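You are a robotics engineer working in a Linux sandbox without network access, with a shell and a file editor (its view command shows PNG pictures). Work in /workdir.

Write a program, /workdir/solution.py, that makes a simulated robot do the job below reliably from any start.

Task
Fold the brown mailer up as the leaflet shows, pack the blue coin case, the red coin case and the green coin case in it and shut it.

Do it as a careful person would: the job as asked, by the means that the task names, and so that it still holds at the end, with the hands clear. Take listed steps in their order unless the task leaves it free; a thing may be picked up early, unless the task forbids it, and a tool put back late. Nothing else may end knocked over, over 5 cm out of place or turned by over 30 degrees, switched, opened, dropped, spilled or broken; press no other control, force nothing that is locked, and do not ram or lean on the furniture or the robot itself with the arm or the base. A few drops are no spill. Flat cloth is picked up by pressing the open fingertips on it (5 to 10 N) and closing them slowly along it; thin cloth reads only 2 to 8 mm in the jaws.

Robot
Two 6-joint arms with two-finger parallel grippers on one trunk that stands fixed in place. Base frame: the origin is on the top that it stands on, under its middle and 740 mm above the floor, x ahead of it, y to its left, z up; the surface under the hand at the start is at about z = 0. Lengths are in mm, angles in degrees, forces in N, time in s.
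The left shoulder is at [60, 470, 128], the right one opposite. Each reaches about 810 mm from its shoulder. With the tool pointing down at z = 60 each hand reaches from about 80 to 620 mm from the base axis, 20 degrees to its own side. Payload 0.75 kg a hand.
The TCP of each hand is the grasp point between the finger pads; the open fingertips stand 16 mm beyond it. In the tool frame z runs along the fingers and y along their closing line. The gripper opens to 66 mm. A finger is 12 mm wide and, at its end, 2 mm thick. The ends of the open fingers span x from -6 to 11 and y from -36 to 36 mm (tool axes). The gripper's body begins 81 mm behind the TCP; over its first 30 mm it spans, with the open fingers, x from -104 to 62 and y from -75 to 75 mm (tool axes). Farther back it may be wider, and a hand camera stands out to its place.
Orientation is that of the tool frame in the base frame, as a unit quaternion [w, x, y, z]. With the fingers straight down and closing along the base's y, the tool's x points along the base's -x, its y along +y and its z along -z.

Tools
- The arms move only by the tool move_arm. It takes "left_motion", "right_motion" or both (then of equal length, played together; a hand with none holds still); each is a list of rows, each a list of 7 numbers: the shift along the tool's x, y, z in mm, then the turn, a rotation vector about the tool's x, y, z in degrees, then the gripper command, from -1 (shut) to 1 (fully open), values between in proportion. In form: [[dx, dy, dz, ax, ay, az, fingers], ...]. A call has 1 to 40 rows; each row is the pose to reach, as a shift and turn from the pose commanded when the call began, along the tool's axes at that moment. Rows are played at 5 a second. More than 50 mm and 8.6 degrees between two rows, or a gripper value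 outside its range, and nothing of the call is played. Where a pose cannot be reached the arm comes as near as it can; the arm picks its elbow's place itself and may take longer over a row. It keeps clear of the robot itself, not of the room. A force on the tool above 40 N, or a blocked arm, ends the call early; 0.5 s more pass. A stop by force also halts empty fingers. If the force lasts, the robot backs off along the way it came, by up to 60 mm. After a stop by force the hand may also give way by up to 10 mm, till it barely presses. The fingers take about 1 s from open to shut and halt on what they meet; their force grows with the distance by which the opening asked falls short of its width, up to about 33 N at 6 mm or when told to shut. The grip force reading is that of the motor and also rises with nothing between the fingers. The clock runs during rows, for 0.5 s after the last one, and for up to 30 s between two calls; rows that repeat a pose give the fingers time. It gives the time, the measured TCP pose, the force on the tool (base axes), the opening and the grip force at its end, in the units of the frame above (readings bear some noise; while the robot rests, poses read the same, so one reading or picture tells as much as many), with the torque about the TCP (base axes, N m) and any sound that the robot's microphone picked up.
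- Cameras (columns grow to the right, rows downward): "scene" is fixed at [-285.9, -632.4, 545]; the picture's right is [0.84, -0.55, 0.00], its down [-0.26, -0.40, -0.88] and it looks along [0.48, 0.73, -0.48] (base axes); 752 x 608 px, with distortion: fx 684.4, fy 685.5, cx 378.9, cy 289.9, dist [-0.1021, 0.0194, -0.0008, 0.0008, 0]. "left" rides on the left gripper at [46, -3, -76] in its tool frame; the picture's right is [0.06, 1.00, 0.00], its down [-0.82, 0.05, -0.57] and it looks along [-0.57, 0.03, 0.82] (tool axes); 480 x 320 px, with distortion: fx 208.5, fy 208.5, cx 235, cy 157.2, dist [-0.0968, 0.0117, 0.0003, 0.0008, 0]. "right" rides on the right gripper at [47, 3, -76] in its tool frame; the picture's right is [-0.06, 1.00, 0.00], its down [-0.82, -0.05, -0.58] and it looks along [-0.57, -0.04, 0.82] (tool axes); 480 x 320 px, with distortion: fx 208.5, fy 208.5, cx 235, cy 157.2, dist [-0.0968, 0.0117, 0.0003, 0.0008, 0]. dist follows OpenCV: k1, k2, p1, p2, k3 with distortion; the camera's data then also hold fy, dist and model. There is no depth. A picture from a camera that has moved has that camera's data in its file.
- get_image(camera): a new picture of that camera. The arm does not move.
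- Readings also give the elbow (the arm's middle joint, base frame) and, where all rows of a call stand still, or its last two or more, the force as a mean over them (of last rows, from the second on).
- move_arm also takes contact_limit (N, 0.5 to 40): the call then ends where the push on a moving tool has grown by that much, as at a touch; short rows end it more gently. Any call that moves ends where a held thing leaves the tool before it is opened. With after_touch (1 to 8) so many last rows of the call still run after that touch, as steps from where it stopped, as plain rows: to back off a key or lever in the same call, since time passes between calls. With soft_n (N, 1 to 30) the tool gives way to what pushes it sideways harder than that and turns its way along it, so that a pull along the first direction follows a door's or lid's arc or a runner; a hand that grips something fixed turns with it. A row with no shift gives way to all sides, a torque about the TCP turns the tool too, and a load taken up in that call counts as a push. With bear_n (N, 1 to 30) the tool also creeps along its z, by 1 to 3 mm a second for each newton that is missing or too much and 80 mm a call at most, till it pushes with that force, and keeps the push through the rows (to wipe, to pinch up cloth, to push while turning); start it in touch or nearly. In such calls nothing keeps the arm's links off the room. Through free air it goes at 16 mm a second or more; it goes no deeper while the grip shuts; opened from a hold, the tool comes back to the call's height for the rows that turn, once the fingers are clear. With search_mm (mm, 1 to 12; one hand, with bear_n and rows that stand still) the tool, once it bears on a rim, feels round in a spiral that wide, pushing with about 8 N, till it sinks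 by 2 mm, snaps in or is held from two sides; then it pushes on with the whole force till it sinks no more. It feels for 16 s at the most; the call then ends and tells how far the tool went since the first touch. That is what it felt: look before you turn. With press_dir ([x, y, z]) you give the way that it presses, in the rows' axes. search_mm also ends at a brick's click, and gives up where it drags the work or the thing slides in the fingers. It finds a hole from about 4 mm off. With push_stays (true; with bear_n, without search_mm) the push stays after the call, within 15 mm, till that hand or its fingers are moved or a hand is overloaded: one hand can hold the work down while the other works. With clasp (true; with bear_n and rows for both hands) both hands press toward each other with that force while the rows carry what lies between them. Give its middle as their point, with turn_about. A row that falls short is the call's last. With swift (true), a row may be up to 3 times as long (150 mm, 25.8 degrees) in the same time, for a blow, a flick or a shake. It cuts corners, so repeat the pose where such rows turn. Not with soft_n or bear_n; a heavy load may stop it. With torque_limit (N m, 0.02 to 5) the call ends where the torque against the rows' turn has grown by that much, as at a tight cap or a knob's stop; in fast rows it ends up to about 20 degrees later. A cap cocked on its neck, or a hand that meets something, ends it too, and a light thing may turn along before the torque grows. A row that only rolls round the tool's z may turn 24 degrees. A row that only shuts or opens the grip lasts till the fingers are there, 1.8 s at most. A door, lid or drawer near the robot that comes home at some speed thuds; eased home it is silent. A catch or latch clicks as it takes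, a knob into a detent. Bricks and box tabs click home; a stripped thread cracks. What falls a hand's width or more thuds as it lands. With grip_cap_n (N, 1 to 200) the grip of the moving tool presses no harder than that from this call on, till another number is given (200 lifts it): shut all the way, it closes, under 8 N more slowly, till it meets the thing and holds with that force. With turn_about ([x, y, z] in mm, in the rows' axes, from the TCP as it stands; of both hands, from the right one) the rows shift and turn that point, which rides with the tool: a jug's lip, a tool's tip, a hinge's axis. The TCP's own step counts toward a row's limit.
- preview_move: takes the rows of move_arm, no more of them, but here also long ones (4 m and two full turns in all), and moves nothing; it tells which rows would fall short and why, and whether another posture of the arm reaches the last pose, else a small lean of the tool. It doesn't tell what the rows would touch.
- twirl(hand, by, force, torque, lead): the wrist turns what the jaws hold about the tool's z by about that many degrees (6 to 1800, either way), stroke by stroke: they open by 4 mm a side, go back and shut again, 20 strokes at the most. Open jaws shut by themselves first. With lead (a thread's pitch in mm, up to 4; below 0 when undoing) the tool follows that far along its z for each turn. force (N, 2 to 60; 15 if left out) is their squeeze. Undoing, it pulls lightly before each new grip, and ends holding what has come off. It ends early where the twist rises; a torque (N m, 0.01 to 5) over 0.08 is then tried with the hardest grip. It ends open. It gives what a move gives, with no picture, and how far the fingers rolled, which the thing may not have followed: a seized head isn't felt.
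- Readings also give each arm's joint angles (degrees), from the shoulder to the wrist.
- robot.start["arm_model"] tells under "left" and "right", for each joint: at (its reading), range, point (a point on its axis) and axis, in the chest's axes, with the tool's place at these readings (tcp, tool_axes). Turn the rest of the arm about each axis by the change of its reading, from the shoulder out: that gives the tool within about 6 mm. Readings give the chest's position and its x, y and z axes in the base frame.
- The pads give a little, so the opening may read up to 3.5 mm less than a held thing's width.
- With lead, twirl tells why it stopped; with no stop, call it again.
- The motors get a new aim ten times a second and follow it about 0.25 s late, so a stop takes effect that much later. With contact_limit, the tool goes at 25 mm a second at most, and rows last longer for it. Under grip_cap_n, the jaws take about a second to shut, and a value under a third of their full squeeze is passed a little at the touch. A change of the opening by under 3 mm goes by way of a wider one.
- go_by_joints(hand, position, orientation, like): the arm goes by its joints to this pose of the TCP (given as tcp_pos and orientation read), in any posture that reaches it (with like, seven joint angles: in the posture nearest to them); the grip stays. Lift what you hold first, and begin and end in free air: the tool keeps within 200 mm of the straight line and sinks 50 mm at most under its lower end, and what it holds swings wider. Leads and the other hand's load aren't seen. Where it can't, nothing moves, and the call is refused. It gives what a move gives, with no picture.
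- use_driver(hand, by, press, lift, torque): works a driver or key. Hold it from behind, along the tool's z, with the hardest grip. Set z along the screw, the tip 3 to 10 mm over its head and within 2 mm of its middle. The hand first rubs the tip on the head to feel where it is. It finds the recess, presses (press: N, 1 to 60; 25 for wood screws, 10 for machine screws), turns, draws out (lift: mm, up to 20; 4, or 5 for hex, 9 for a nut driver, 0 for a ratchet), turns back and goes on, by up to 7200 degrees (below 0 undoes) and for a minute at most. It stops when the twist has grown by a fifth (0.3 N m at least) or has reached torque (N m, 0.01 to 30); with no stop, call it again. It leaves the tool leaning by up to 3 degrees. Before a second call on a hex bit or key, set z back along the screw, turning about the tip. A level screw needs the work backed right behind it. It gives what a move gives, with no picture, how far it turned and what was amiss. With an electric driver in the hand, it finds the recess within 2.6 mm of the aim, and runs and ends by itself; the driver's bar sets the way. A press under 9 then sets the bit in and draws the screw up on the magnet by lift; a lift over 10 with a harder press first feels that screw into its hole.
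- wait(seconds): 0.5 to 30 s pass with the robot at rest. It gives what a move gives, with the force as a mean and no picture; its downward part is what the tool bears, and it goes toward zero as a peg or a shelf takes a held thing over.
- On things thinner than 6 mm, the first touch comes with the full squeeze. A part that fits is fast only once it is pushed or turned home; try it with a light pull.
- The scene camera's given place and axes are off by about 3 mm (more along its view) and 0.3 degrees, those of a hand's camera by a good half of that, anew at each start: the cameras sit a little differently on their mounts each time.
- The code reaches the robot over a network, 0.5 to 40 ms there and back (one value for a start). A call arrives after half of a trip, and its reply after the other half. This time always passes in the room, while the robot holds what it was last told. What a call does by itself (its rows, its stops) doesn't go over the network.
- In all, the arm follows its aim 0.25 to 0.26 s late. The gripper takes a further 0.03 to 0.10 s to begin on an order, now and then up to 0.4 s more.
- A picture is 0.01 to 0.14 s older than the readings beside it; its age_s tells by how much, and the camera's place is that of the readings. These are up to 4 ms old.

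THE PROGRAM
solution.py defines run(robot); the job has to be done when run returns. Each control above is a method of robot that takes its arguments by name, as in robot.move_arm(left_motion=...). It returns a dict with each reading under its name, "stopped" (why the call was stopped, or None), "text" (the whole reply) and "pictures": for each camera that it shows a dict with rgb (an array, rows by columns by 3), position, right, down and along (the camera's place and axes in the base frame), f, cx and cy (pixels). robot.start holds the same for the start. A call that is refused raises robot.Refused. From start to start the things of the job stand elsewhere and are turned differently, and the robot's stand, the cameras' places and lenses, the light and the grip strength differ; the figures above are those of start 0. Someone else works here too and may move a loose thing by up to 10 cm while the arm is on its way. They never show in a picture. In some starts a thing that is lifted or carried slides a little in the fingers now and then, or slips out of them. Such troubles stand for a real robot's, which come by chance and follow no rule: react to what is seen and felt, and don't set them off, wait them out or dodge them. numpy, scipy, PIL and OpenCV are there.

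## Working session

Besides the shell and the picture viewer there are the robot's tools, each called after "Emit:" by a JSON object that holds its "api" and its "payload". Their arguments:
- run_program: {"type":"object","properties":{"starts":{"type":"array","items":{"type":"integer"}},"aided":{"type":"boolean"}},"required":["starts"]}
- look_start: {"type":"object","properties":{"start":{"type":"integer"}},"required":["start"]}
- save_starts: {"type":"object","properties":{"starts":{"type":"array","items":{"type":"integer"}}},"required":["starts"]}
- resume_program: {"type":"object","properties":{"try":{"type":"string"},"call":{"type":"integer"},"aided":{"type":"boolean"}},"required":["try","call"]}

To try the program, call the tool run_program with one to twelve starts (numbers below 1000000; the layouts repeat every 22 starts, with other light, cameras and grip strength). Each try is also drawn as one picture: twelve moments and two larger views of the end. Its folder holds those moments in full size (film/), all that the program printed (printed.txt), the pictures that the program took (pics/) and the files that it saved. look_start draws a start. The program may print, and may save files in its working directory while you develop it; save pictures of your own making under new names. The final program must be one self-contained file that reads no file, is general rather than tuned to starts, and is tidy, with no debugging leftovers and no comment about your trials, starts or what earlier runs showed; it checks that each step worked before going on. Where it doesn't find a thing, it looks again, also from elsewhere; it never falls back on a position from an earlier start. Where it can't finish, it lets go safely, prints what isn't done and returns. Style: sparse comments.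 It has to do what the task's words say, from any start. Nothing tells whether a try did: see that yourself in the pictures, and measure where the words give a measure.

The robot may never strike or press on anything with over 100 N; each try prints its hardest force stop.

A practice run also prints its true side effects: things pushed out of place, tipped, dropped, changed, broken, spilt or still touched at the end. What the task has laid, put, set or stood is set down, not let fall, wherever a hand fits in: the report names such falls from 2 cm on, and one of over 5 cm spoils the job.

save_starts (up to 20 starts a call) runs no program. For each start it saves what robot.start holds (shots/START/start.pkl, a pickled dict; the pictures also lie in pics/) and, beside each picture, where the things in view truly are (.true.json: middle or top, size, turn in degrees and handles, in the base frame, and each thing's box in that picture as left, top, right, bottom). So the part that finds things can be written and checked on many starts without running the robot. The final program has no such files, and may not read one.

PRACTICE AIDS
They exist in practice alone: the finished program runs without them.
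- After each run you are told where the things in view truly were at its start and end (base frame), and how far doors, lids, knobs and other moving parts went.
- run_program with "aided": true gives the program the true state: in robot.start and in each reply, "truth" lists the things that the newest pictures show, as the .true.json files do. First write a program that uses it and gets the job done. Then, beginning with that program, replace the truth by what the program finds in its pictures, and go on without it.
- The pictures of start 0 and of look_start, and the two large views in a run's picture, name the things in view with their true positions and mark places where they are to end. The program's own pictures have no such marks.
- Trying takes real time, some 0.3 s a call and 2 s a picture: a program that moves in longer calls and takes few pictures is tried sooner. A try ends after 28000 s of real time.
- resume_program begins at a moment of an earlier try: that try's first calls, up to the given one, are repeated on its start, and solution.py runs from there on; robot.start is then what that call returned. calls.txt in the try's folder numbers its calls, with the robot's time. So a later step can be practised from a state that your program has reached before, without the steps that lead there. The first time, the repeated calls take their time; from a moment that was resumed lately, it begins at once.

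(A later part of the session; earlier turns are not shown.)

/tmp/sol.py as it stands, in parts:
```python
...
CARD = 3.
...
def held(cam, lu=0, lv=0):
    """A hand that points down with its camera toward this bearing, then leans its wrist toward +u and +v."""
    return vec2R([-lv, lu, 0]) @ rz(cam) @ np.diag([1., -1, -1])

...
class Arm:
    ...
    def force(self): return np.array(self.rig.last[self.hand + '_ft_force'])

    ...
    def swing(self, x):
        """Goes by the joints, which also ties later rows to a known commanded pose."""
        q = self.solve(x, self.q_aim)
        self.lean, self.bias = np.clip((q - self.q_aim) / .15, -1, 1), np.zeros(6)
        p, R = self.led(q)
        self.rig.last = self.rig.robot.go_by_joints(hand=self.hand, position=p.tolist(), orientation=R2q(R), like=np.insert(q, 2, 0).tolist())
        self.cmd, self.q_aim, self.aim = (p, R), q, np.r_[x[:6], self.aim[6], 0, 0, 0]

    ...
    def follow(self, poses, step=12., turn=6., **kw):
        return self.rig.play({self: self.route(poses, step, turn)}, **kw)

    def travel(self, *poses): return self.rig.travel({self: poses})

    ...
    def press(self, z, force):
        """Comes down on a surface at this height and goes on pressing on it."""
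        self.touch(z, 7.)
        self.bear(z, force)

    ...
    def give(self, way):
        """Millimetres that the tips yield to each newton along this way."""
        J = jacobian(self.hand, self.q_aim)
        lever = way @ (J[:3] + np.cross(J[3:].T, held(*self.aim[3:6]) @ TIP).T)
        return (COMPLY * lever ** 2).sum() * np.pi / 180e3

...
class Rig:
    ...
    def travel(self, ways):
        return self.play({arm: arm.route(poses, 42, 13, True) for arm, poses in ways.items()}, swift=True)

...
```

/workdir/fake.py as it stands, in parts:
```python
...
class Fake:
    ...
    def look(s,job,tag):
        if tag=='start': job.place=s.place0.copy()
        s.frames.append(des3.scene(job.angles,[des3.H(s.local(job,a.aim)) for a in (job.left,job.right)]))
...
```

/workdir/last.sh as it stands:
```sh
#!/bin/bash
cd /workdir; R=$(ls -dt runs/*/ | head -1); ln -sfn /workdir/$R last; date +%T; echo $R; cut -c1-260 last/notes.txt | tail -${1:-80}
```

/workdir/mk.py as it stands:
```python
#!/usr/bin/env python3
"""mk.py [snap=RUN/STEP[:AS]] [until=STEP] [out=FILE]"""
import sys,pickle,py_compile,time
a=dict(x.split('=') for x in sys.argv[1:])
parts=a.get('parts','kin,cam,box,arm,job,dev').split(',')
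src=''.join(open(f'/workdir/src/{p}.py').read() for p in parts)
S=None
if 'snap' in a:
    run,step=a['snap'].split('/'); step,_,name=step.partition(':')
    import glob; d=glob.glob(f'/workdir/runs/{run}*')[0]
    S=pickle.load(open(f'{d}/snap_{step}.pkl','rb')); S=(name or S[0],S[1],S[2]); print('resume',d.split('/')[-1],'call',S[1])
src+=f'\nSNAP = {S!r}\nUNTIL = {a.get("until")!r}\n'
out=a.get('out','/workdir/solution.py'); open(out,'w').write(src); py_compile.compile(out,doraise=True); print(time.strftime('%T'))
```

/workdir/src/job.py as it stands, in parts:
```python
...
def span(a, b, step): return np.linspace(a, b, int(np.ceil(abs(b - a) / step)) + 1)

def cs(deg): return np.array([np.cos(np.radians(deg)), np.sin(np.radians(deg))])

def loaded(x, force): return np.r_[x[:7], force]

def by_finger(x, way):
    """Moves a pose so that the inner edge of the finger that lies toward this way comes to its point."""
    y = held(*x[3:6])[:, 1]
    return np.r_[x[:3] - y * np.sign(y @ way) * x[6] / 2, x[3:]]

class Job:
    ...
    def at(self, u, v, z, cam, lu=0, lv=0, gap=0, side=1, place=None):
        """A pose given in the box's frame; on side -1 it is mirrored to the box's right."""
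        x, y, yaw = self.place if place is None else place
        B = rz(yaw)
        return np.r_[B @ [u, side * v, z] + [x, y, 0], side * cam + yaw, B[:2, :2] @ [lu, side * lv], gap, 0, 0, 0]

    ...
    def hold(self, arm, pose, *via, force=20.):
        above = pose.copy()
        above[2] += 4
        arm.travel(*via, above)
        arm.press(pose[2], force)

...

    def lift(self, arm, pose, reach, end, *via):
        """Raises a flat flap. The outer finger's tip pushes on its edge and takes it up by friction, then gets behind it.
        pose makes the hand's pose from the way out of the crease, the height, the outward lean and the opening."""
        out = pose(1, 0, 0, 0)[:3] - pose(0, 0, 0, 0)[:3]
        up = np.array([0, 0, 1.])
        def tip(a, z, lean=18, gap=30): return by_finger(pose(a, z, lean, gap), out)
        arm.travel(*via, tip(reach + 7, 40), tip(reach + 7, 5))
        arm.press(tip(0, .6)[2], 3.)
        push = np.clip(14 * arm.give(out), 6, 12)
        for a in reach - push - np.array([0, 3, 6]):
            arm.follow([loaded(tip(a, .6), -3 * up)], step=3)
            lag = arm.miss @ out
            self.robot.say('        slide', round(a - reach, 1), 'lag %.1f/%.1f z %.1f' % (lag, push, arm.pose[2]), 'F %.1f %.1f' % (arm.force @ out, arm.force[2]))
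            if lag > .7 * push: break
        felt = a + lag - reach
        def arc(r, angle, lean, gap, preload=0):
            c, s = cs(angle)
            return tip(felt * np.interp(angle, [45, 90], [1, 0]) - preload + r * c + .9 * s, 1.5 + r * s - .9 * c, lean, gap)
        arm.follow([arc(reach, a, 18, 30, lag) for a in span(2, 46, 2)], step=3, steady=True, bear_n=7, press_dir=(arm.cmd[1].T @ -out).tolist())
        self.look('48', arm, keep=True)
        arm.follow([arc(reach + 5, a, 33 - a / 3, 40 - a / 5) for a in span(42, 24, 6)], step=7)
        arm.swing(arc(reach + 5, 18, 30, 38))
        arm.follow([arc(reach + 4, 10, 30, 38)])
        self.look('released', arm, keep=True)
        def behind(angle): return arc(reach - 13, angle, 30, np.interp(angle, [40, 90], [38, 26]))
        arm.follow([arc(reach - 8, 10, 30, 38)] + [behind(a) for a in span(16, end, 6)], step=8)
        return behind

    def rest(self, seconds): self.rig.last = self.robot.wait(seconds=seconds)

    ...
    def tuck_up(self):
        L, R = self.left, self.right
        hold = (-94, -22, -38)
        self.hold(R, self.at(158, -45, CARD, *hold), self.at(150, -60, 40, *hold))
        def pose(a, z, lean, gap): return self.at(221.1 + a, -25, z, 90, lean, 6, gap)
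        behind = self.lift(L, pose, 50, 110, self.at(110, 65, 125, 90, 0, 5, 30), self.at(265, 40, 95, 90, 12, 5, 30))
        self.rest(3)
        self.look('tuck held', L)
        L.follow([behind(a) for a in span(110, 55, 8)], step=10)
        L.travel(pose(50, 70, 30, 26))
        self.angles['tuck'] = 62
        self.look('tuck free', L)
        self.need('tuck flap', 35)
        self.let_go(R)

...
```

```bash
cd /workdir && cat > src/e7.py <<'EOF'

def exp(self):
    L, R = self.left, self.right
    say = self.robot.say
    L.travel(self.at(-110, -10, 90, 45, -10, 0, 30))
    self.hold(R, self.at(0, -30, CARD, -170, 19, -33), self.at(90, -120, 130, -170, 13, -31), self.at(9, -45, 40, -170, 19, -33), force=28)
    def pose(a, z, lean=18, gap=30):
        x = self.at(-55.5 - a, -27, z, 90, -lean, 0, gap)
        x[:3] += held(*x[3:6])[:, 1] * gap / 2
        return x
    for a0 in (49, 45):
        self.look('before', L)
        L.travel(pose(63, 20), pose(63, 4))
        L.press(L.aim[2] - 4 + .6, 3.)
        out = pose(1, 0)[:3] - pose(0, 0)[:3]
        L.follow([loaded(pose(a0, .6), [0, 0, -3])], step=3)
        say(a0, 'lag', L.miss @ out, 'F', L.force)
        for z in (8, 12, 15, 18, 21, 24, 28, 32, 38):
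            L.follow([pose(a0 - 1 - z * z / 113, z)], step=3, steady=True)
            self.look(f'{a0} {z}', L, keep=True)
            if self.seen['front wall']['now'] < 2: break
        L.follow([pose(66, 15), pose(66, 25)], step=5)
        self.look('after', L)
        if self.seen['front wall']['now'] > 5: break
Job.front_wall = exp
Job.STEPS = ('lay_out', 'front_wall')
EOF
./mk.py parts=kin,cam,box,arm,job,e7,dev snap=020/front_wall
```

```text
resume 020_start7 call 13
22:34:10
```

Emit:
{"api": "resume_program", "payload": {"try": "020_start7", "call": 13, "aided": true}}

```text
start 7: the program ran to its end; ended at 38 s after 30 calls; force stops 0; side effects: sale mailer is still touched; picture: runs/026_start7/film.png
truly, at the start (base frame, mm): brown mailer middle [127.0, 150.0, 2.0], turned -85.0 degrees; blue coin case middle [214.0, -195.0, 12.0], turned 118.0 degrees; brown mailer inside top [131.0, 151.0, 3.0], turned -85.0 degrees; red coin case middle [137.0, -232.0, 12.0], turned 110.0 degrees; green coin case middle [60.0, -268.0, 12.0], turned 121.0 degrees; brown mailer right lid wing middle [305.0, 63.0, 2.0], turned to -0.0 degrees (shut 90.0, open 0.0); brown mailer right back ear middle [221.0, 44.0, 2.0], turned to -0.0 degrees (shut 90.0, open 0.0); brown tray middle [460.0, -230.0, 15.0], turned -90.0 degrees; brown mailer right wall top middle [142.0, -4.0, 2.0], turned to -0.0 degrees (shut 90.0, open 0.0); brown mailer right outer wall middle [139.0, 28.0, 2.0], turned to 0.0 degrees (shut 90.0, open 0.0); brown mailer right inner wall middle [145.0, -35.0, 2.0], turned to -0.0 degrees (shut 90.0, open 0.0); brown mailer lid middle [294.0, 166.0, 2.0], turned to 0.4 degrees (shut 90.0, open 0.0); brown mailer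 back wall middle [212.0, 158.0, 2.0], turned to 0.2 degrees (shut 90.0, open 0.0); red cloth middle [432.0, 130.0, 10.0], its own corners [[385.0, 322.0, 1.0], [374.0, -63.0, 1.0], [503.0, -63.0, 1.0], [478.0, 325.0, 2.0]], 41% lying open; brown mailer tuck flap middle [373.0, 173.0, 3.0], turned to 0.1 degrees (shut 90.0, open 0.0); grey goods tray middle [137.0, -232.0, 6.0], turned 115.0 degrees
truly, at the end (base frame, mm): brown mailer middle [120.0, 202.0, 2.0], turned -91.0 degrees; brown mailer inside top [124.0, 202.0, 3.0], turned -91.0 degrees; red coin case middle [137.0, -232.0, 12.0], turned 110.0 degrees; green coin case middle [60.0, -268.0, 12.0], turned 121.0 degrees; brown mailer front wall middle [36.0, 204.0, 2.0], turned to 1.0 degrees (shut 90.0, open 0.0); brown mailer right outer wall middle [117.0, 79.0, 2.0], turned to 0.9 degrees (shut 90.0, open 0.0); brown mailer back wall middle [205.0, 200.0, 2.0], turned to 0.2 degrees (shut 90.0, open 0.0); brown mailer right front ear middle [34.0, 90.0, 2.0], turned to 0.0 degrees (shut 90.0, open 0.0); brown mailer right back ear middle [200.0, 85.0, 2.0], turned to 0.4 degrees (shut 90.0, open 0.0); brown mailer right wall top middle [116.0, 47.0, 3.0], turned to -0.1 degrees (shut 90.0, open 0.0); brown mailer right inner wall middle [115.0, 15.0, 3.0], turned to -0.0 degrees (shut 90.0, open 0.0); brown mailer left front ear middle [40.0, 318.0, 2.0], turned to 0.1 degrees (shut 90.0, open 0.0); brown mailer left outer wall middle [123.0, 324.0, 2.0], turned to 0.1 degrees (shut 90.0, open 0.0); brown mailer lid middle [287.0, 198.0, 2.0], turned to 0.5 degrees (shut 90.0, open 0.0); brown mailer right lid wing middle [285.0, 94.0, 2.0], turned to -0.0 degrees (shut 90.0, open 0.0); brown mailer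 left back ear middle [206.0, 314.0, 2.0], turned to 0.1 degrees (shut 90.0, open 0.0)
truly, parts that move: brown mailer right lid wing turns from 90 (shut) to 0 (open) degrees: -0 at the start, -0 to -0 on the way, -0 at the end; brown mailer right back ear turns from 90 (shut) to 0 (open) degrees: -0 at the start, -0 to 0.4 on the way, 0.4 at the end; brown mailer right wall top turns from 90 (shut) to 0 (open) degrees: -0 at the start, -0.1 to -0 on the way, -0.1 at the end; brown mailer right outer wall turns from 90 (shut) to 0 (open) degrees: 0 at the start, 0 to 1 on the way, 0.9 at the end; brown mailer right inner wall turns from 90 (shut) to 0 (open) degrees: -0 at the start, -0 to -0 on the way, -0 at the end; brown mailer lid turns from 90 (shut) to 0 (open) degrees: 0.4 at the start, 0.4 to 0.6 on the way, 0.5 at the end; brown mailer back wall turns from 90 (shut) to 0 (open) degrees: 0.2 at the start, 0 to 0.3 on the way, 0.2 at the end; brown mailer tuck flap turns from 90 (shut) to 0 (open) degrees: 0.1 at the start, 0.1 to 0.1 on the way, 0.1 at the end
```

```bash
cd /workdir && ./last.sh 120 | grep -v " r tip"
```

```text
22:36:21
runs/026_start7/
== front_wall 13 12.1
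[21] before t=20.2 [111.0, 202.0, 2.0] -91.0 0 
       l tip [-110.3  -11.7   89.6] miss [-0.3 -1.7 -0.4] F [2.3 3.6 0.2] gap 29.9 shift [ 0.   0.  -3.1]
49 lag 9.642299427927483 F [-15.3  -6.3  -1.4]
[28] 49 8 t=26.7 [114.0, 202.0, 2.0] -91.0 0 front=6.1 Router=0.9
       l tip [-97.7 -26.6  11.3] miss [-9.   0.4 -1.4] F [-12.4  -5.5  -5.7] gap 31.2 shift [ 0.   0.  -2.7]
[30] 49 12 t=27.7 [115.0, 202.0, 2.0] -91.0 0 Router=0.9
       l tip [-87.7 -25.5  15.3] miss [ 0.2  1.5 -1.4] F [-2.5 -3.8 -3.3] gap 29.9 shift [ 0.   0.  -2.7]
[32] after t=29.4 [115.0, 202.0, 2.0] -91.0 0 Router=0.9
       l tip [-107.   -26.9   29.5] miss [ 0.2  0.1 -0.1] F [ 0.6  1.  -5.2] gap 29.9 shift [ 0.   0.  -2.7]
[33] before t=29.4 [115.0, 202.0, 2.0] -91.0 0 Router=0.9
       l tip [-109.5  -29.9   29.5] miss [ 0.2  0.1 -0.1] F [ 0.6  1.  -5.2] gap 29.9 shift [ 0.   0.  -2.7]
45 lag 12.10208318337475 F [-16.4  -6.7  -0.7]
[41] 45 8 t=36.3 [120.0, 202.0, 2.0] -91.0 0 front=1.0 Router=0.9
       l tip [-85.3 -25.2  10.6] miss [-0.6  1.8 -2. ] F [-1.3 -5.2 -3.4] gap 29.8 shift [ 0.   0.  -2.6]
[43] after t=38.2 [120.0, 202.0, 2.0] -91.0 0 front=1.0 Router=0.9
       l tip [-106.2  -26.8   28.7] miss [ 1.1  0.2 -0.9] F [ 0.6  0.9 -5.2] gap 29.8 shift [ 0.   0.  -2.6]
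== end 43 38.2
```

```bash
cd /workdir && ls runs/024_start7/pics | grep left.png | tr '\n' ' '; cat > zoom.py <<'EOF'
import sys,cv2,numpy as np
out,cols,sc,x0,y0,x1,y1=sys.argv[1],int(sys.argv[2]),float(sys.argv[3]),*map(int,sys.argv[4:8])
T=[]
for f in sys.argv[8:]:
    im=cv2.imread(f)
    if 'scene' not in f: im=im[::-1,::-1]
    im=cv2.resize(im[y0:y1,x0:x1],None,fx=sc,fy=sc,interpolation=cv2.INTER_CUBIC); im=np.ascontiguousarray(im)
    cv2.putText(im,f.split('/')[-1],(3,14),0,.45,(255,255,0),1); T.append(im)
while len(T)%cols: T.append(T[0]*0)
cv2.imwrite(out,np.vstack([np.hstack(T[i:i+cols]) for i in range(0,len(T),cols)]))
EOF
python3 zoom.py v/m.png 3 3.4 200 160 330 260 $(ls runs/024_start7/pics/*left.png | sed -n 2,10p)
```

```text
026_left.png 033_left.png 035_left.png 038_left.png 040_left.png 042_left.png 044_left.png 046_left.png 048_left.png 051_left.png 057_left.png 060_left.png 062_left.png 069_left.png 071_left.png 073_left.png 
```

View /workdir/v/m.png

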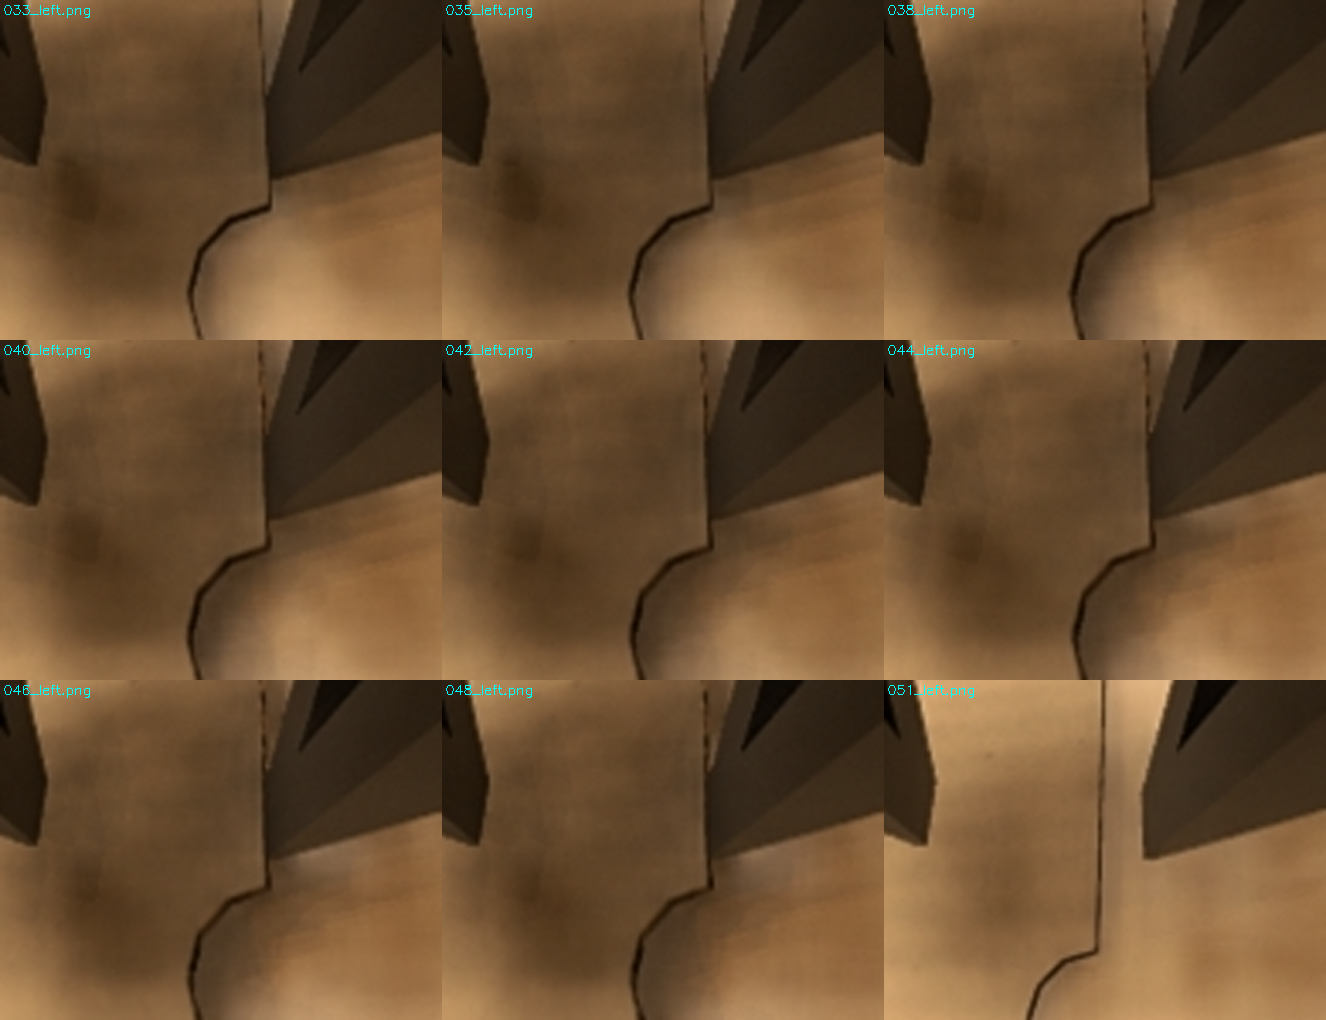

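```bash
cd /workdir && cat > src/e7.py <<'EOF'

def exp(self):
    L, R = self.left, self.right
    say = self.robot.say
    L.travel(self.at(-110, -10, 90, 45, -10, 0, 30))
    self.hold(R, self.at(14, -30, CARD, -170, 19, -33), self.at(90, -120, 130, -170, 13, -31), self.at(23, -45, 40, -170, 19, -33), force=24)
    for name, lean, gap, pre, step in (('slow', 18, 30, 5, .8), ('upright', 6, 56, 6, 2), ('closed', 0, 0, 6, 2), ('ratchet', 18, 30, 6, 2), ('steep', 35, 30, 6, 2)):
        def pose(a, z):
            x = self.at(-55.5 - a - (3 if gap == 0 else 0), -27, z, 90, -lean, 0, gap)
            x[:3] += held(*x[3:6])[:, 1] * gap / 2
            return x
        z0 = 2.5 * np.sin(np.radians(lean))
        self.look('before', L)
        L.travel(pose(63, 20), pose(63, 4))
        L.press(L.aim[2] - 4 + z0, 3.)
        out = pose(1, 0)[:3] - pose(0, 0)[:3]
        a0 = 56.5 - pre
        L.follow([loaded(pose(a0, z0), [0, 0, -3])], step=3)
        say(name, 'lag', L.miss @ out, 'F', L.force)
        if name == 'ratchet':
            L.follow([pose(a0, 7)], step=2, steady=True); self.look('ratchet up', L, keep=True)
            L.follow([pose(a0, 3), pose(60, 2), loaded(pose(61, z0), [0, 0, -6])], step=2); self.look('ratchet down', L, keep=True)
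            L.follow([loaded(pose(a0 - 2, z0), [0, 0, -6])], step=3)
            say(name, 'lag', L.miss @ out, 'F', L.force); self.look('ratchet in', L, keep=True)
        for zs in ((3, 6, 9), (12, 14)):
            L.follow([pose(a0 - 1 - z * z / 113, z) for z in zs], step=step, steady=True)
            self.look(f'{name} {zs}', L, keep=True)
        if self.seen['front wall']['now'] > 5:
            L.follow([pose(a0 - 1.5 - z * z / 113, z) for z in (18, 22, 26, 30)], step=step, steady=True)
            self.look(f'{name} 30', L, keep=True)
        L.follow([pose(66, 15), pose(66, 25)], step=5)
        self.look('after', L)
        if self.seen['front wall']['now'] > 5: break
Job.front_wall = exp
Job.STEPS = ('lay_out', 'front_wall')
EOF
./mk.py parts=kin,cam,box,arm,job,e7,dev snap=020/front_wall
```

```text
resume 020_start7 call 13
22:37:56
```

Emit:
{"api": "resume_program", "payload": {"try": "020_start7", "call": 13, "aided": true}}

```text
start 7: the program ran to its end; ended at 46 s after 36 calls; force stops 0; side effects: sale mailer is still touched; picture: runs/027_start7/film.png
truly, at the start (base frame, mm): brown mailer middle [127.0, 150.0, 2.0], turned -85.0 degrees; blue coin case middle [214.0, -195.0, 12.0], turned 118.0 degrees; brown mailer inside top [131.0, 151.0, 3.0], turned -85.0 degrees; red coin case middle [137.0, -232.0, 12.0], turned 110.0 degrees; green coin case middle [60.0, -268.0, 12.0], turned 121.0 degrees; brown mailer right lid wing middle [305.0, 63.0, 2.0], turned to -0.0 degrees (shut 90.0, open 0.0); brown mailer right back ear middle [221.0, 44.0, 2.0], turned to -0.0 degrees (shut 90.0, open 0.0); brown tray middle [460.0, -230.0, 15.0], turned -90.0 degrees; brown mailer right wall top middle [142.0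, -4.0, 2.0], turned to -0.0 degrees (shut 90.0, open 0.0); brown mailer right outer wall middle [139.0, 28.0, 2.0], turned to 0.0 degrees (shut 90.0, open 0.0); brown mailer right inner wall middle [145.0, -35.0, 2.0], turned to -0.0 degrees (shut 90.0, open 0.0); brown mailer lid middle [294.0, 166.0, 2.0], turned to 0.4 degrees (shut 90.0, open 0.0); brown mailer back wall middle [212.0, 158.0, 2.0], turned to 0.2 degrees (shut 90.0, open 0.0); red cloth middle [432.0, 130.0, 10.0], its own corners [[385.0, 322.0, 1.0], [374.0, -63.0, 1.0], [503.0, -63.0, 1.0], [478.0, 325.0, 2.0]], 41% lying open; brown mailer tuck flap middle [373.0, 173.0, 3.0], turned to 0.1 degrees (shut 90.0, open 0.0); grey goods tray middle [137.0, -232.0, 6.0], turned 115.0 degrees
truly, at the end (base frame, mm): brown mailer middle [118.0, 202.0, 2.0], turned -93.0 degrees; blue coin case middle [214.0, -195.0, 12.0], turned 118.0 degrees; brown mailer inside top [122.0, 202.0, 3.0], turned -93.0 degrees; red coin case middle [137.0, -232.0, 12.0], turned 110.0 degrees; green coin case middle [60.0, -268.0, 12.0], turned 121.0 degrees; brown mailer front wall middle [35.0, 207.0, 5.0], turned to 6.1 degrees (shut 90.0, open 0.0); brown mailer back wall middle [203.0, 197.0, 2.0], turned to 0.2 degrees (shut 90.0, open 0.0); brown mailer right outer wall middle [111.0, 80.0, 2.0], turned to 0.3 degrees (shut 90.0, open 0.0); brown mailer right front ear middle [29.0, 93.0, 4.0], turned to 0.0 degrees (shut 90.0, open 0.0); brown mailer right back ear middle [195.0, 83.0, 2.0], turned to 0.3 degrees (shut 90.0, open 0.0); brown mailer right wall top middle [109.0, 47.0, 2.0], turned to -0.0 degrees (shut 90.0, open 0.0); brown mailer right inner wall middle [107.0, 16.0, 2.0], turned to -0.0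 degrees (shut 90.0, open 0.0); brown mailer left front ear middle [42.0, 321.0, 4.0], turned to 0.0 degrees (shut 90.0, open 0.0); brown mailer lid middle [286.0, 192.0, 2.0], turned to 0.4 degrees (shut 90.0, open 0.0); brown mailer right lid wing middle [280.0, 89.0, 2.0], turned to -0.0 degrees (shut 90.0, open 0.0); brown mailer left outer wall middle [126.0, 324.0, 2.0], turned to 0.3 degrees (shut 90.0, open 0.0)
truly, parts that move: brown mailer right lid wing turns from 90 (shut) to 0 (open) degrees: -0 at the start, -0 to -0 on the way, -0 at the end; brown mailer right back ear turns from 90 (shut) to 0 (open) degrees: -0 at the start, -0 to 0.3 on the way, 0.3 at the end; brown mailer right wall top turns from 90 (shut) to 0 (open) degrees: -0 at the start, -0 to -0 on the way, -0 at the end; brown mailer right outer wall turns from 90 (shut) to 0 (open) degrees: 0 at the start, 0 to 0.3 on the way, 0.3 at the end; brown mailer right inner wall turns from 90 (shut) to 0 (open) degrees: -0 at the start, -0 to -0 on the way, -0 at the end; brown mailer lid turns from 90 (shut) to 0 (open) degrees: 0.4 at the start, 0.4 to 0.6 on the way, 0.4 at the end; brown mailer back wall turns from 90 (shut) to 0 (open) degrees: 0.2 at the start, 0 to 0.2 on the way, 0.2 at the end; brown mailer tuck flap turns from 90 (shut) to 0 (open) degrees: 0.1 at the start, 0.1 to 0.1 on the way, 0.1 at the end
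```

```bash
cd /workdir && ./last.sh 120 | grep -v " r tip"
```

```text
22:40:30
runs/027_start7/
== front_wall 13 12.1
[22] before t=20.8 [111.0, 203.0, 2.0] -91.0 0 
       l tip [-110.   -11.6   89.2] miss [-0.  -1.6 -0.8] F [ 1.7  3.7 -0.3] gap 29.9 shift [ 0.   0.  -3.1]
slow lag 7.846288938264443 F [-12.6  -5.    1.4]
[30] slow (3, 6, 9) t=29.5 [113.0, 202.0, 2.0] -91.0 0 front=5.6
       l tip [-98.1 -25.8  11.2] miss [-7.1  1.2 -2.4] F [-11.9  -2.4  -6.3] gap 31.2 shift [ 0.   0.  -2.3]
[32] slow (12, 14) t=31.4 [114.0, 202.0, 2.0] -91.0 0 
       l tip [-88.4 -24.9  16. ] miss [ 1.6  2.1 -2.6] F [-1.7 -2.7 -4.6] gap 29.9 shift [ 0.   0.  -2.3]
[34] after t=33.1 [114.0, 202.0, 2.0] -91.0 0 
       l tip [-109.   -27.8   28.8] miss [-1.8 -0.8 -0.8] F [ 1.2 -0.1 -4.5] gap 29.9 shift [ 0.   0.  -2.3]
[35] before t=33.1 [114.0, 202.0, 2.0] -91.0 0 
       l tip [-112.   -26.9   28.8] miss [-1.8 -0.8 -0.8] F [ 1.2 -0.1 -4.5] gap 29.9 shift [ 0.   0.  -2.3]
upright lag 8.097643039772366 F [-9.7 -7.1  0.9]
[43] upright (3, 6, 9) t=40.7 [117.0, 202.0, 2.0] -93.0 0 front=6.0
       l tip [-83.7 -22.9   8.9] miss [-7.2  4.1 -3.1] F [-8.8 -2.7 -7.5] gap 57.1 shift [ 0.   0.  -2.1]
[45] upright (12, 14) t=41.8 [117.0, 202.0, 2.0] -93.0 0 front=8.9
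       l tip [-82.5 -22.5  11.9] miss [-7.1  4.5 -5. ] F [-9.9  0.  -7.7] gap 57.1 shift [ 0.   0.  -2.1]
[47] upright 30 t=44.1 [119.0, 202.0, 2.0] -93.0 0 front=24.7
       l tip [-76.9 -21.8  27. ] miss [-8.2  5.2 -5.9] F [-10.8   0.8  -5.5] gap 57.5 shift [ 0.   0.  -2.1]
[49] after t=46.3 [118.0, 202.0, 2.0] -93.0 0 front=6.1
       l tip [-93.1 -27.8  27.8] miss [ 0.6 -0.8 -0.1] F [ 0.1  0.2 -5.3] gap 56.1 shift [ 0.   0.  -2.1]
== end 49 46.3
```

```bash
cd /workdir && python3 - <<'EOF'
s=open('src/job.py').read()
a=s.index("    def lift("); b=s.index("    def rest(")
s=s[:a]+'''    def lift(self, arm, pose, reach, end, *via):
        """Raises a flat flap. The outer finger's pad pushes on its edge and takes it up by friction, then gets behind it.
        pose makes the hand's pose from the way out of the crease, the height, the outward lean and the opening."""
        out = pose(1, 0, 0, 0)[:3] - pose(0, 0, 0, 0)[:3]
        def tip(a, z, lean=6, gap=60): return by_finger(pose(a, z, lean, gap), out)
        arm.travel(*via, tip(reach + 7, 40), tip(reach + 7, 4))
        arm.press(tip(0, .3)[2], 3.)
        push = np.clip(13 * arm.give(out), 5, 11)
        for a in reach - push - np.array([-1, 2, 5]):
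            arm.follow([loaded(tip(a, .3), [0, 0, -3])], step=3)
            lag = arm.miss @ out
            self.robot.say('        slide', round(a - reach, 1), 'lag %.1f/%.1f z %.1f' % (lag, push, arm.pose[2]), 'F %.1f %.1f' % (arm.force @ out, arm.force[2]))
            if lag > .8 * push: break
        felt = a + lag - reach
        def arc(r, angle, lean, gap, preload=0):
            c, s = cs(angle)
            return tip(felt * np.interp(angle, [45, 90], [1, 0]) - preload + r * c + 1.2 * s, 1.5 + r * s - 1.2 * c, lean, gap)
        arm.follow([arc(reach, a, 6, 60, lag + np.interp(a, [0, 8, 30], [0, 1, 2])) for a in span(2, 52, 2)], step=3, steady=True)
        self.look('52', arm, keep=True)
        arm.follow([arc(reach + 5, a, 36 - .6 * a, 36 + .4 * a) for a in span(44, 10, 6)], step=8)
        self.look('released', arm, keep=True)
        def behind(angle): return arc(reach - 13, angle, 30, np.interp(angle, [40, 90], [40, 26]))
        arm.follow([arc(reach - 8, 10, 30, 40)] + [behind(a) for a in span(16, end, 6)], step=8)
        return behind

'''+s[b:]
open('src/job.py','w').write(s)
EOF
python3 fake.py 2>&1 | tail -20; ./mk.py snap=020/front_wall
```

```text
  t=22 lift<front_wall  n=1 hands/rail=9@0
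  t=23 lift<front_wall  n=5 hands/rail=9@1
  t=25 lift<front_wall  n=18 hands/rail=8@17
  t=31 lift<front_wall  n=15 hands/f1=10@14
  t=53 shift_by_front<front_wall swift n=4 L:front/f-1=10@0
  t=58 lift<tuck_up swift n=13 hands/rail=7@12 hands/big=10@11
  t=62 lift<tuck_up  n=1 hands/big=7@0
  t=62 lift<tuck_up  n=1 hands/big=5@0
  t=63 lift<tuck_up  n=1 hands/big=5@0
  t=64 lift<tuck_up  n=1 hands/big=5@0
  t=64 lift<tuck_up  n=5 hands/rail=-4@4 hands/big=-1@2
  t=66 lift<tuck_up  n=16 hands/big=-16@15 hands/rail=-4@0
  t=70 lift<tuck_up  n=8 hands/rail=-12@0
  t=72 lift<tuck_up  n=10 hands/rail=7@9
== lay_out 0 0.0
== front_wall 9 11.3
== tuck_up 35 54.19999999999999
== back_wall 53 80.89999999999999
== end 69 113.39999999999999

resume 020_start7 call 13
23:02:07
```

```bash
cd /workdir && sed -i 's/self.at(158, -45, CARD, \*hold), self.at(150, -60, 40, \*hold)/self.at(150, -42, CARD, *hold), self.at(135, -58, 40, *hold), force=24/; s/-94, -22, -38/-94, -33, -33/g; s/self.at(221.1 + a, -25, z, 90, lean, 6, gap)/self.at(221.1 + a, -22, z, 90, lean, 6, gap)/; s/-170, 19, -33/-170, 23, -33/g' src/job.py && python3 fake.py 2>&1 | tail -20; ./mk.py snap=020/front_wall
```

```text
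  t=23 lift<front_wall  n=5 hands/rail=10@3
  t=25 lift<front_wall  n=18 hands/rail=10@0
  t=31 lift<front_wall  n=15 hands/f1=11@14
  t=53 shift_by_front<front_wall swift n=4 L:front/f-1=10@0
  t=54 hold<tuck_up swift n=6 hands/big=2@3
  t=66 lift<tuck_up  n=16 hands/big=7@15
== lay_out 0 0.0
== front_wall 9 11.3
== tuck_up 35 54.19999999999999
== back_wall 53 81.1
== end 69 113.6

resume 020_start7 call 13
23:02:18
```

```bash
cd /workdir && python3 - <<'EOF'
s=open('src/job.py').read()
s=s.replace("        hold = (-94, -33, -33)\n","        hold = (-94, -33, -33)\n        L.travel(self.at(110, 75, 125, 90, 0, 8, 30), self.at(250, 20, 80, 90, 6, 6, 60))\n")
s=s.replace("self.lift(L, pose, 50, 110, self.at(110, 65, 125, 90, 0, 5, 30), self.at(265, 40, 95, 90, 12, 5, 30))","self.lift(L, pose, 50, 110)")
open('src/job.py','w').write(s)
EOF
python3 fake.py 2>&1 | tail -20; ./mk.py snap=020/front_wall
```

```text
  t=23 lift<front_wall  n=5 hands/rail=10@3
  t=25 lift<front_wall  n=18 hands/rail=10@0
  t=31 lift<front_wall  n=15 hands/f1=11@14
  t=53 shift_by_front<front_wall swift n=4 L:front/f-1=10@0
  t=67 lift<tuck_up  n=16 hands/big=7@15
== lay_out 0 0.0
== front_wall 9 11.3
== tuck_up 35 54.19999999999999
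== back_wall 54 82.0
== end 70 114.5

resume 020_start7 call 13
23:02:30
```

Emit:
{"api": "resume_program", "payload": {"try": "020_start7", "call": 13, "aided": true}}

```text
start 7: the program ran to its end; ended at 49 s after 27 calls; force stops 0; side effects: sale mailer is still touched; picture: runs/028_start7/film.png
truly, at the start (base frame, mm): brown mailer middle [127.0, 150.0, 2.0], turned -85.0 degrees; blue coin case middle [214.0, -195.0, 12.0], turned 118.0 degrees; brown mailer inside top [131.0, 151.0, 3.0], turned -85.0 degrees; red coin case middle [137.0, -232.0, 12.0], turned 110.0 degrees; green coin case middle [60.0, -268.0, 12.0], turned 121.0 degrees; brown mailer right lid wing middle [305.0, 63.0, 2.0], turned to -0.0 degrees (shut 90.0, open 0.0); brown mailer right back ear middle [221.0, 44.0, 2.0], turned to -0.0 degrees (shut 90.0, open 0.0); brown tray middle [460.0, -230.0, 15.0], turned -90.0 degrees; brown mailer right wall top middle [142.0, -4.0, 2.0], turned to -0.0 degrees (shut 90.0, open 0.0); brown mailer right outer wall middle [139.0, 28.0, 2.0], turned to 0.0 degrees (shut 90.0, open 0.0); brown mailer right inner wall middle [145.0, -35.0, 2.0], turned to -0.0 degrees (shut 90.0, open 0.0); brown mailer lid middle [294.0, 166.0, 2.0], turned to 0.4 degrees (shut 90.0, open 0.0); brown mailer back wall middle [212.0, 158.0, 2.0], turned to 0.2 degrees (shut 90.0, open 0.0); red cloth middle [432.0, 130.0, 10.0], its own corners [[385.0, 322.0, 1.0], [374.0, -63.0, 1.0], [503.0, -63.0, 1.0], [478.0, 325.0, 2.0]], 41% lying open; brown mailer tuck flap middle [373.0, 173.0, 3.0], turned to 0.1 degrees (shut 90.0, open 0.0); grey goods tray middle [137.0, -232.0, 6.0], turned 115.0 degrees
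truly, at the end (base frame, mm): brown mailer middle [117.0, 202.0, 2.0], turned -93.0 degrees; blue coin case middle [214.0, -195.0, 12.0], turned 118.0 degrees; brown mailer inside top [121.0, 202.0, 3.0], turned -93.0 degrees; red coin case middle [137.0, -232.0, 12.0], turned 110.0 degrees; green coin case middle [60.0, -268.0, 12.0], turned 121.0 degrees; brown mailer back wall middle [202.0, 198.0, 2.0], turned to 0.3 degrees (shut 90.0, open 0.0); brown mailer right outer wall middle [111.0, 80.0, 2.0], turned to 0.3 degrees (shut 90.0, open 0.0); brown mailer right back ear middle [195.0, 84.0, 2.0], turned to 0.4 degrees (shut 90.0, open 0.0); brown mailer front wall middle [33.0, 206.0, 2.0], turned to 0.0 degrees (shut 90.0, open 0.0); brown mailer right wall top middle [110.0, 47.0, 2.0], turned to -0.0 degrees (shut 90.0, open 0.0); brown mailer right front ear middle [29.0, 92.0, 2.0], turned to 0.0 degrees (shut 90.0, open 0.0); brown mailer right inner wall middle [108.0, 16.0, 2.0], turned to -0.0 degrees (shut 90.0, open 0.0); brown mailer lid middle [284.0, 194.0, 2.0], turned to 0.3 degrees (shut 90.0, open 0.0); brown mailer right lid wing middle [280.0, 91.0, 2.0], turned to -0.0 degrees (shut 90.0, open 0.0); brown mailer left front ear middle [39.0, 320.0, 2.0], turned to 0.0 degrees (shut 90.0, open 0.0); brown mailer left outer wall middle [123.0, 325.0, 2.0], turned to 0.7 degrees (shut 90.0, open 0.0)
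truly, parts that move: brown mailer right lid wing turns from 90 (shut) to 0 (open) degrees: -0 at the start, -0 to -0 on the way, -0 at the end; brown mailer right back ear turns from 90 (shut) to 0 (open) degrees: -0 at the start, -0 to 0.4 on the way, 0.4 at the end; brown mailer right wall top turns from 90 (shut) to 0 (open) degrees: -0 at the start, -0 to -0 on the way, -0 at the end; brown mailer right outer wall turns from 90 (shut) to 0 (open) degrees: 0 at the start, 0 to 0.5 on the way, 0.3 at the end; brown mailer right inner wall turns from 90 (shut) to 0 (open) degrees: -0 at the start, -0 to -0 on the way, -0 at the end; brown mailer lid turns from 90 (shut) to 0 (open) degrees: 0.4 at the start, 0.3 to 0.6 on the way, 0.3 at the end; brown mailer back wall turns from 90 (shut) to 0 (open) degrees: 0.2 at the start, 0 to 0.3 on the way, 0.3 at the end; brown mailer tuck flap turns from 90 (shut) to 0 (open) degrees: 0.1 at the start, 0.1 to 0.1 on the way, 0.1 at the end
ERROR
```

```bash
cd /workdir && ./last.sh 120
```

```text
23:04:50
runs/028_start7/
== front_wall 13 12.1
[22] holding t=21.4 [111.0, 202.0, 2.0] -91.0 0 
       l tip [-110.2  -11.7   89.9] miss [-0.2 -1.7 -0.1] F [ 1.5  4.1 -1.1] gap 29.9 shift [ 0.   0.  -3.1]
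       r tip [ 14.  -30.9   2.8] miss [-2.   1.1 -0.2] F [-2.4 -3.2 15.1] gap 0.0 shift [ 2.  0. -8.]
        slide -5.7 lag 7.9/6.7 z 2.7 F 10.8 -2.7
[30] 52 t=32.4 [117.0, 202.0, 2.0] -93.0 0 
       l tip [-52.1 -22.4  43.6] miss [ 1.3  4.6 -4.9] F [-0.8  1.5 -5.2] gap 59.6 shift [ 0.   0.  -2.3]
       r tip [ 18.  -31.7   2.8] miss [ 2.   0.3 -0.2] F [ 3.6  1.2 18.5] gap 0.0 shift [ 2.  0. -8.]
[32] released t=34.5 [117.0, 202.0, 2.0] -93.0 0 
       l tip [-101.8  -27.4   21.7] miss [-0.6 -0.4  0.8] F [4.2 5.9 0.2] gap 39.8 shift [ 0.   0.  -2.3]
       r tip [ 18.  -31.7   2.8] miss [ 2.   0.3 -0.2] F [ 2.8  1.8 19. ] gap 0.0 shift [ 2.  0. -8.]
[35] front held t=44.6 [117.0, 202.0, 2.0] -93.0 0 
       l tip [ -7.4 -24.   31.1] miss [ 0.6  3.  -1. ] F [-0.6  0.6  2.2] gap 26.8 shift [ 0.   0.  -2.3]
       r tip [ 17.9 -31.8   2.8] miss [ 1.9  0.2 -0.2] F [ 2.2  1.2 18. ] gap 0.0 shift [ 2.  0. -8.]
[38] front free t=48.7 [117.0, 202.0, 2.0] -93.0 0 
       l tip [-69.4 -11.6  85.8] miss [ 0.6 -1.6  0.8] F [-1.5 -0.8 -4.1] gap 34.5 shift [ 0.   0.  -2.3]
       r tip [ 14.6 -32.1   2.8] miss [ 1.9  0.3 -0.2] F [ 2.4 -0.3 19.9] gap 0.0 shift [ 2.  0. -8.]
Traceback (most recent call last):
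  File "solution.py", line 572, in run
    getattr(job, s)()
    ~~~~~~~~~~~~~~~^^
  File "solution.py", line 449, in front_wall
    self.need('front wall', 60)
    ~~~~~~~~~^^^^^^^^^^^^^^^^^^
  File "solution.py", line 552, in dev_need
    if hasattr(self, 'seen') and name in self.seen and self.seen[name]['now'] < least: raise Stuck(name + ' did not fold')
                                                                                       ^^^^^^^^^^^^^^^^^^^^^^^^^^^^^^^^^^^
<run_path>.Stuck: front wall did not fold

[40] error t=48.7 [117.0, 202.0, 2.0] -93.0 0 
       l tip [-69.4 -11.6  85.8] miss [ 0.6 -1.6  0.8] F [-1.5 -0.8 -4.1] gap 34.5 shift [ 0.   0.  -2.3]
       r tip [ 14.6 -32.1   2.8] miss [ 1.9  0.3 -0.2] F [ 2.4 -0.3 19.9] gap 0.0 shift [ 2.  0. -8.]
```

```bash
cd /workdir && python3 - <<'EOF'
s=open('src/job.py').read()
a=s.index("        arm.follow([arc(reach, a, 6, 60, lag + np.interp"); b=s.index("        self.look('released'")
s=s[:a]+'''        bear = dict(steady=True, bear_n=7, press_dir=(arm.cmd[1].T @ -out).tolist())
        arm.follow([arc(reach, 0, 6, 60, lag)] * 2, **bear)
        self.look('0', arm, keep=True)
        arm.follow([arc(reach, a, 6, 60, lag) for a in span(2, 16, 2)], step=2, **bear)
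        self.look('16', arm, keep=True)
        arm.follow([arc(reach, a, 6, 60, lag) for a in span(18, 52, 2)], step=3, **bear)
        self.look('52', arm, keep=True)
        arm.follow([arc(reach + 8, a, 36 - .6 * a, 36 + .4 * a) for a in span(44, 26, 6)], step=8)
        arm.swing(arc(reach + 6, 20, 26, 44))
        arm.follow([arc(reach + 5, 10, 30, 40)])
'''+s[b:]
open('src/job.py','w').write(s)
EOF
./mk.py snap=020/front_wall
```

```text
resume 020_start7 call 13
23:05:44
```

Emit:
{"api": "resume_program", "payload": {"try": "020_start7", "call": 13, "aided": true}}

```text
start 7: the program ran to its end; ended at 52 s after 33 calls; force stops 0; side effects: sale mailer is still touched; picture: runs/029_start7/film.png
truly, at the start (base frame, mm): brown mailer middle [127.0, 150.0, 2.0], turned -85.0 degrees; blue coin case middle [214.0, -195.0, 12.0], turned 118.0 degrees; brown mailer inside top [131.0, 151.0, 3.0], turned -85.0 degrees; red coin case middle [137.0, -232.0, 12.0], turned 110.0 degrees; green coin case middle [60.0, -268.0, 12.0], turned 121.0 degrees; brown mailer right lid wing middle [305.0, 63.0, 2.0], turned to -0.0 degrees (shut 90.0, open 0.0); brown mailer right back ear middle [221.0, 44.0, 2.0], turned to -0.0 degrees (shut 90.0, open 0.0); brown tray middle [460.0, -230.0, 15.0], turned -90.0 degrees; brown mailer right wall top middle [142.0, -4.0, 2.0], turned to -0.0 degrees (shut 90.0, open 0.0); brown mailer right outer wall middle [139.0, 28.0, 2.0], turned to 0.0 degrees (shut 90.0, open 0.0); brown mailer right inner wall middle [145.0, -35.0, 2.0], turned to -0.0 degrees (shut 90.0, open 0.0); brown mailer lid middle [294.0, 166.0, 2.0], turned to 0.4 degrees (shut 90.0, open 0.0); brown mailer back wall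 middle [212.0, 158.0, 2.0], turned to 0.2 degrees (shut 90.0, open 0.0); red cloth middle [432.0, 130.0, 10.0], its own corners [[385.0, 322.0, 1.0], [374.0, -63.0, 1.0], [503.0, -63.0, 1.0], [478.0, 325.0, 2.0]], 41% lying open; brown mailer tuck flap middle [373.0, 173.0, 3.0], turned to 0.1 degrees (shut 90.0, open 0.0); grey goods tray middle [137.0, -232.0, 6.0], turned 115.0 degrees
truly, at the end (base frame, mm): brown mailer middle [116.0, 202.0, 2.0], turned -93.0 degrees; blue coin case middle [214.0, -195.0, 12.0], turned 118.0 degrees; brown mailer inside top [120.0, 202.0, 3.0], turned -93.0 degrees; red coin case middle [137.0, -232.0, 12.0], turned 110.0 degrees; green coin case middle [60.0, -268.0, 12.0], turned 121.0 degrees; brown mailer back wall middle [201.0, 198.0, 2.0], turned to 0.2 degrees (shut 90.0, open 0.0); brown mailer right outer wall middle [110.0, 80.0, 2.0], turned to 0.3 degrees (shut 90.0, open 0.0); brown mailer right back ear middle [194.0, 84.0, 2.0], turned to 0.2 degrees (shut 90.0, open 0.0); brown mailer front wall middle [32.0, 206.0, 2.0], turned to 0.0 degrees (shut 90.0, open 0.0); brown mailer right wall top middle [109.0, 48.0, 2.0], turned to -0.0 degrees (shut 90.0, open 0.0); brown mailer right front ear middle [28.0, 92.0, 2.0], turned to 0.0 degrees (shut 90.0, open 0.0); brown mailer right inner wall middle [107.0, 16.0, 2.0], turned to -0.0 degrees (shut 90.0, open 0.0); brown mailer lid middle [284.0, 194.0, 2.0], turned to 0.3 degrees (shut 90.0, open 0.0); brown mailer right lid wing middle [279.0, 91.0, 2.0], turned to -0.0 degrees (shut 90.0, open 0.0); brown mailer left front ear middle [39.0, 320.0, 2.0], turned to 0.0 degrees (shut 90.0, open 0.0); brown mailer left outer wall middle [122.0, 325.0, 2.0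], turned to 0.4 degrees (shut 90.0, open 0.0)
truly, parts that move: brown mailer right lid wing turns from 90 (shut) to 0 (open) degrees: -0 at the start, -0 to -0 on the way, -0 at the end; brown mailer right back ear turns from 90 (shut) to 0 (open) degrees: -0 at the start, -0 to 0.3 on the way, 0.2 at the end; brown mailer right wall top turns from 90 (shut) to 0 (open) degrees: -0 at the start, -0 to -0 on the way, -0 at the end; brown mailer right outer wall turns from 90 (shut) to 0 (open) degrees: 0 at the start, 0 to 0.5 on the way, 0.3 at the end; brown mailer right inner wall turns from 90 (shut) to 0 (open) degrees: -0 at the start, -0 to -0 on the way, -0 at the end; brown mailer lid turns from 90 (shut) to 0 (open) degrees: 0.4 at the start, 0.3 to 0.6 on the way, 0.3 at the end; brown mailer back wall turns from 90 (shut) to 0 (open) degrees: 0.2 at the start, 0 to 0.2 on the way, 0.2 at the end; brown mailer tuck flap turns from 90 (shut) to 0 (open) degrees: 0.1 at the start, 0.1 to 0.1 on the way, 0.1 at the end
ERROR
```

```bash
cd /workdir && ./last.sh 120
```

```text
23:07:51
runs/029_start7/
== front_wall 13 12.1
[22] holding t=21.4 [111.0, 202.0, 2.0] -91.0 0 
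       l tip [-110.2  -11.7   89.9] miss [-0.2 -1.7 -0.1] F [ 1.5  4.1 -1.1] gap 29.9 shift [ 0.   0.  -3.1]
       r tip [ 14.  -30.9   2.8] miss [-2.   1.1 -0.2] F [-2.4 -3.2 15.1] gap 0.0 shift [ 2.  0. -8.]
        slide -5.7 lag 7.9/6.7 z 2.8 F 11.1 -2.8
[30] 0 t=29.0 [112.0, 202.0, 2.0] -91.0 0 
       l tip [-84.1 -26.7   2.8] miss [-7.7  0.3 -0.6] F [-10.   -4.3  -3.9] gap 61.0 shift [ 0.   0.  -2.3]
       r tip [ 15.1 -31.5   2.8] miss [-0.9  0.5 -0.2] F [ 0.9 -3.5 16.3] gap 0.0 shift [ 2.  0. -8.]
[32] 16 t=31.1 [116.0, 202.0, 2.0] -93.0 0 front=11.3
       l tip [-80.4 -22.4  14.4] miss [-5.8  4.6 -4.7] F [-7.7 -0.5 -8.2] gap 60.9 shift [ 0.   0.  -2.3]
       r tip [ 17.5 -31.8   2.9] miss [ 1.5  0.2 -0.1] F [ 1.9  0.1 16.1] gap 0.0 shift [ 2.  0. -8.]
[34] 52 t=34.0 [116.0, 202.0, 2.0] -93.0 0 
       l tip [-30.2 -22.6  44.1] miss [25.1  4.4 -4.4] F [-1.2 -0.3 -5.2] gap 59.7 shift [ 0.   0.  -2.3]
       r tip [ 17.7 -31.8   2.9] miss [ 1.7  0.2 -0.1] F [ 1.3 -2.3 17.3] gap 0.0 shift [ 2.  0. -8.]
[38] released t=38.0 [116.0, 202.0, 2.0] -93.0 0 
       l tip [-101.2  -27.3   21.4] miss [-0.1 -0.3  0.4] F [2.8 5.2 0.4] gap 39.8 shift [ 0.   0.  -2.3]
       r tip [ 17.7 -31.8   2.9] miss [ 1.7  0.2 -0.1] F [ 1.1 -0.5 17.5] gap 0.0 shift [ 2.  0. -8.]
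[41] front held t=48.0 [116.0, 202.0, 2.0] -93.0 0 
       l tip [ -7.8 -25.5  32.3] miss [0.1 1.5 0.3] F [-1.2 -0.2  1.8] gap 26.4 shift [ 0.   0.  -2.3]
       r tip [ 17.6 -31.8   2.9] miss [ 1.6  0.2 -0.1] F [ 2.  -0.1 18.3] gap 0.0 shift [ 2.  0. -8.]
[44] front free t=51.6 [116.0, 202.0, 2.0] -93.0 0 
       l tip [-68.5 -12.2  84.8] miss [ 1.5 -2.2 -0.2] F [-0.5  0.3 -5.6] gap 33.9 shift [ 0.   0.  -2.3]
       r tip [ 15.2 -32.    2.9] miss [ 1.5  0.3 -0.1] F [ 2.3 -1.4 18.6] gap 0.0 shift [ 2.  0. -8.]
Traceback (most recent call last):
  File "solution.py", line 579, in run
    getattr(job, s)()
    ~~~~~~~~~~~~~~~^^
  File "solution.py", line 456, in front_wall
    self.need('front wall', 60)
    ~~~~~~~~~^^^^^^^^^^^^^^^^^^
  File "solution.py", line 559, in dev_need
    if hasattr(self, 'seen') and name in self.seen and self.seen[name]['now'] < least: raise Stuck(name + ' did not fold')
                                                                                       ^^^^^^^^^^^^^^^^^^^^^^^^^^^^^^^^^^^
<run_path>.Stuck: front wall did not fold

[46] error t=51.6 [116.0, 202.0, 2.0] -93.0 0 
       l tip [-68.5 -12.2  84.8] miss [ 1.5 -2.2 -0.2] F [-0.5  0.3 -5.6] gap 33.9 shift [ 0.   0.  -2.3]
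       r tip [ 15.2 -32.    2.9] miss [ 1.5  0.3 -0.1] F [ 2.3 -1.4 18.6] gap 0.0 shift [ 2.  0. -8.]
```

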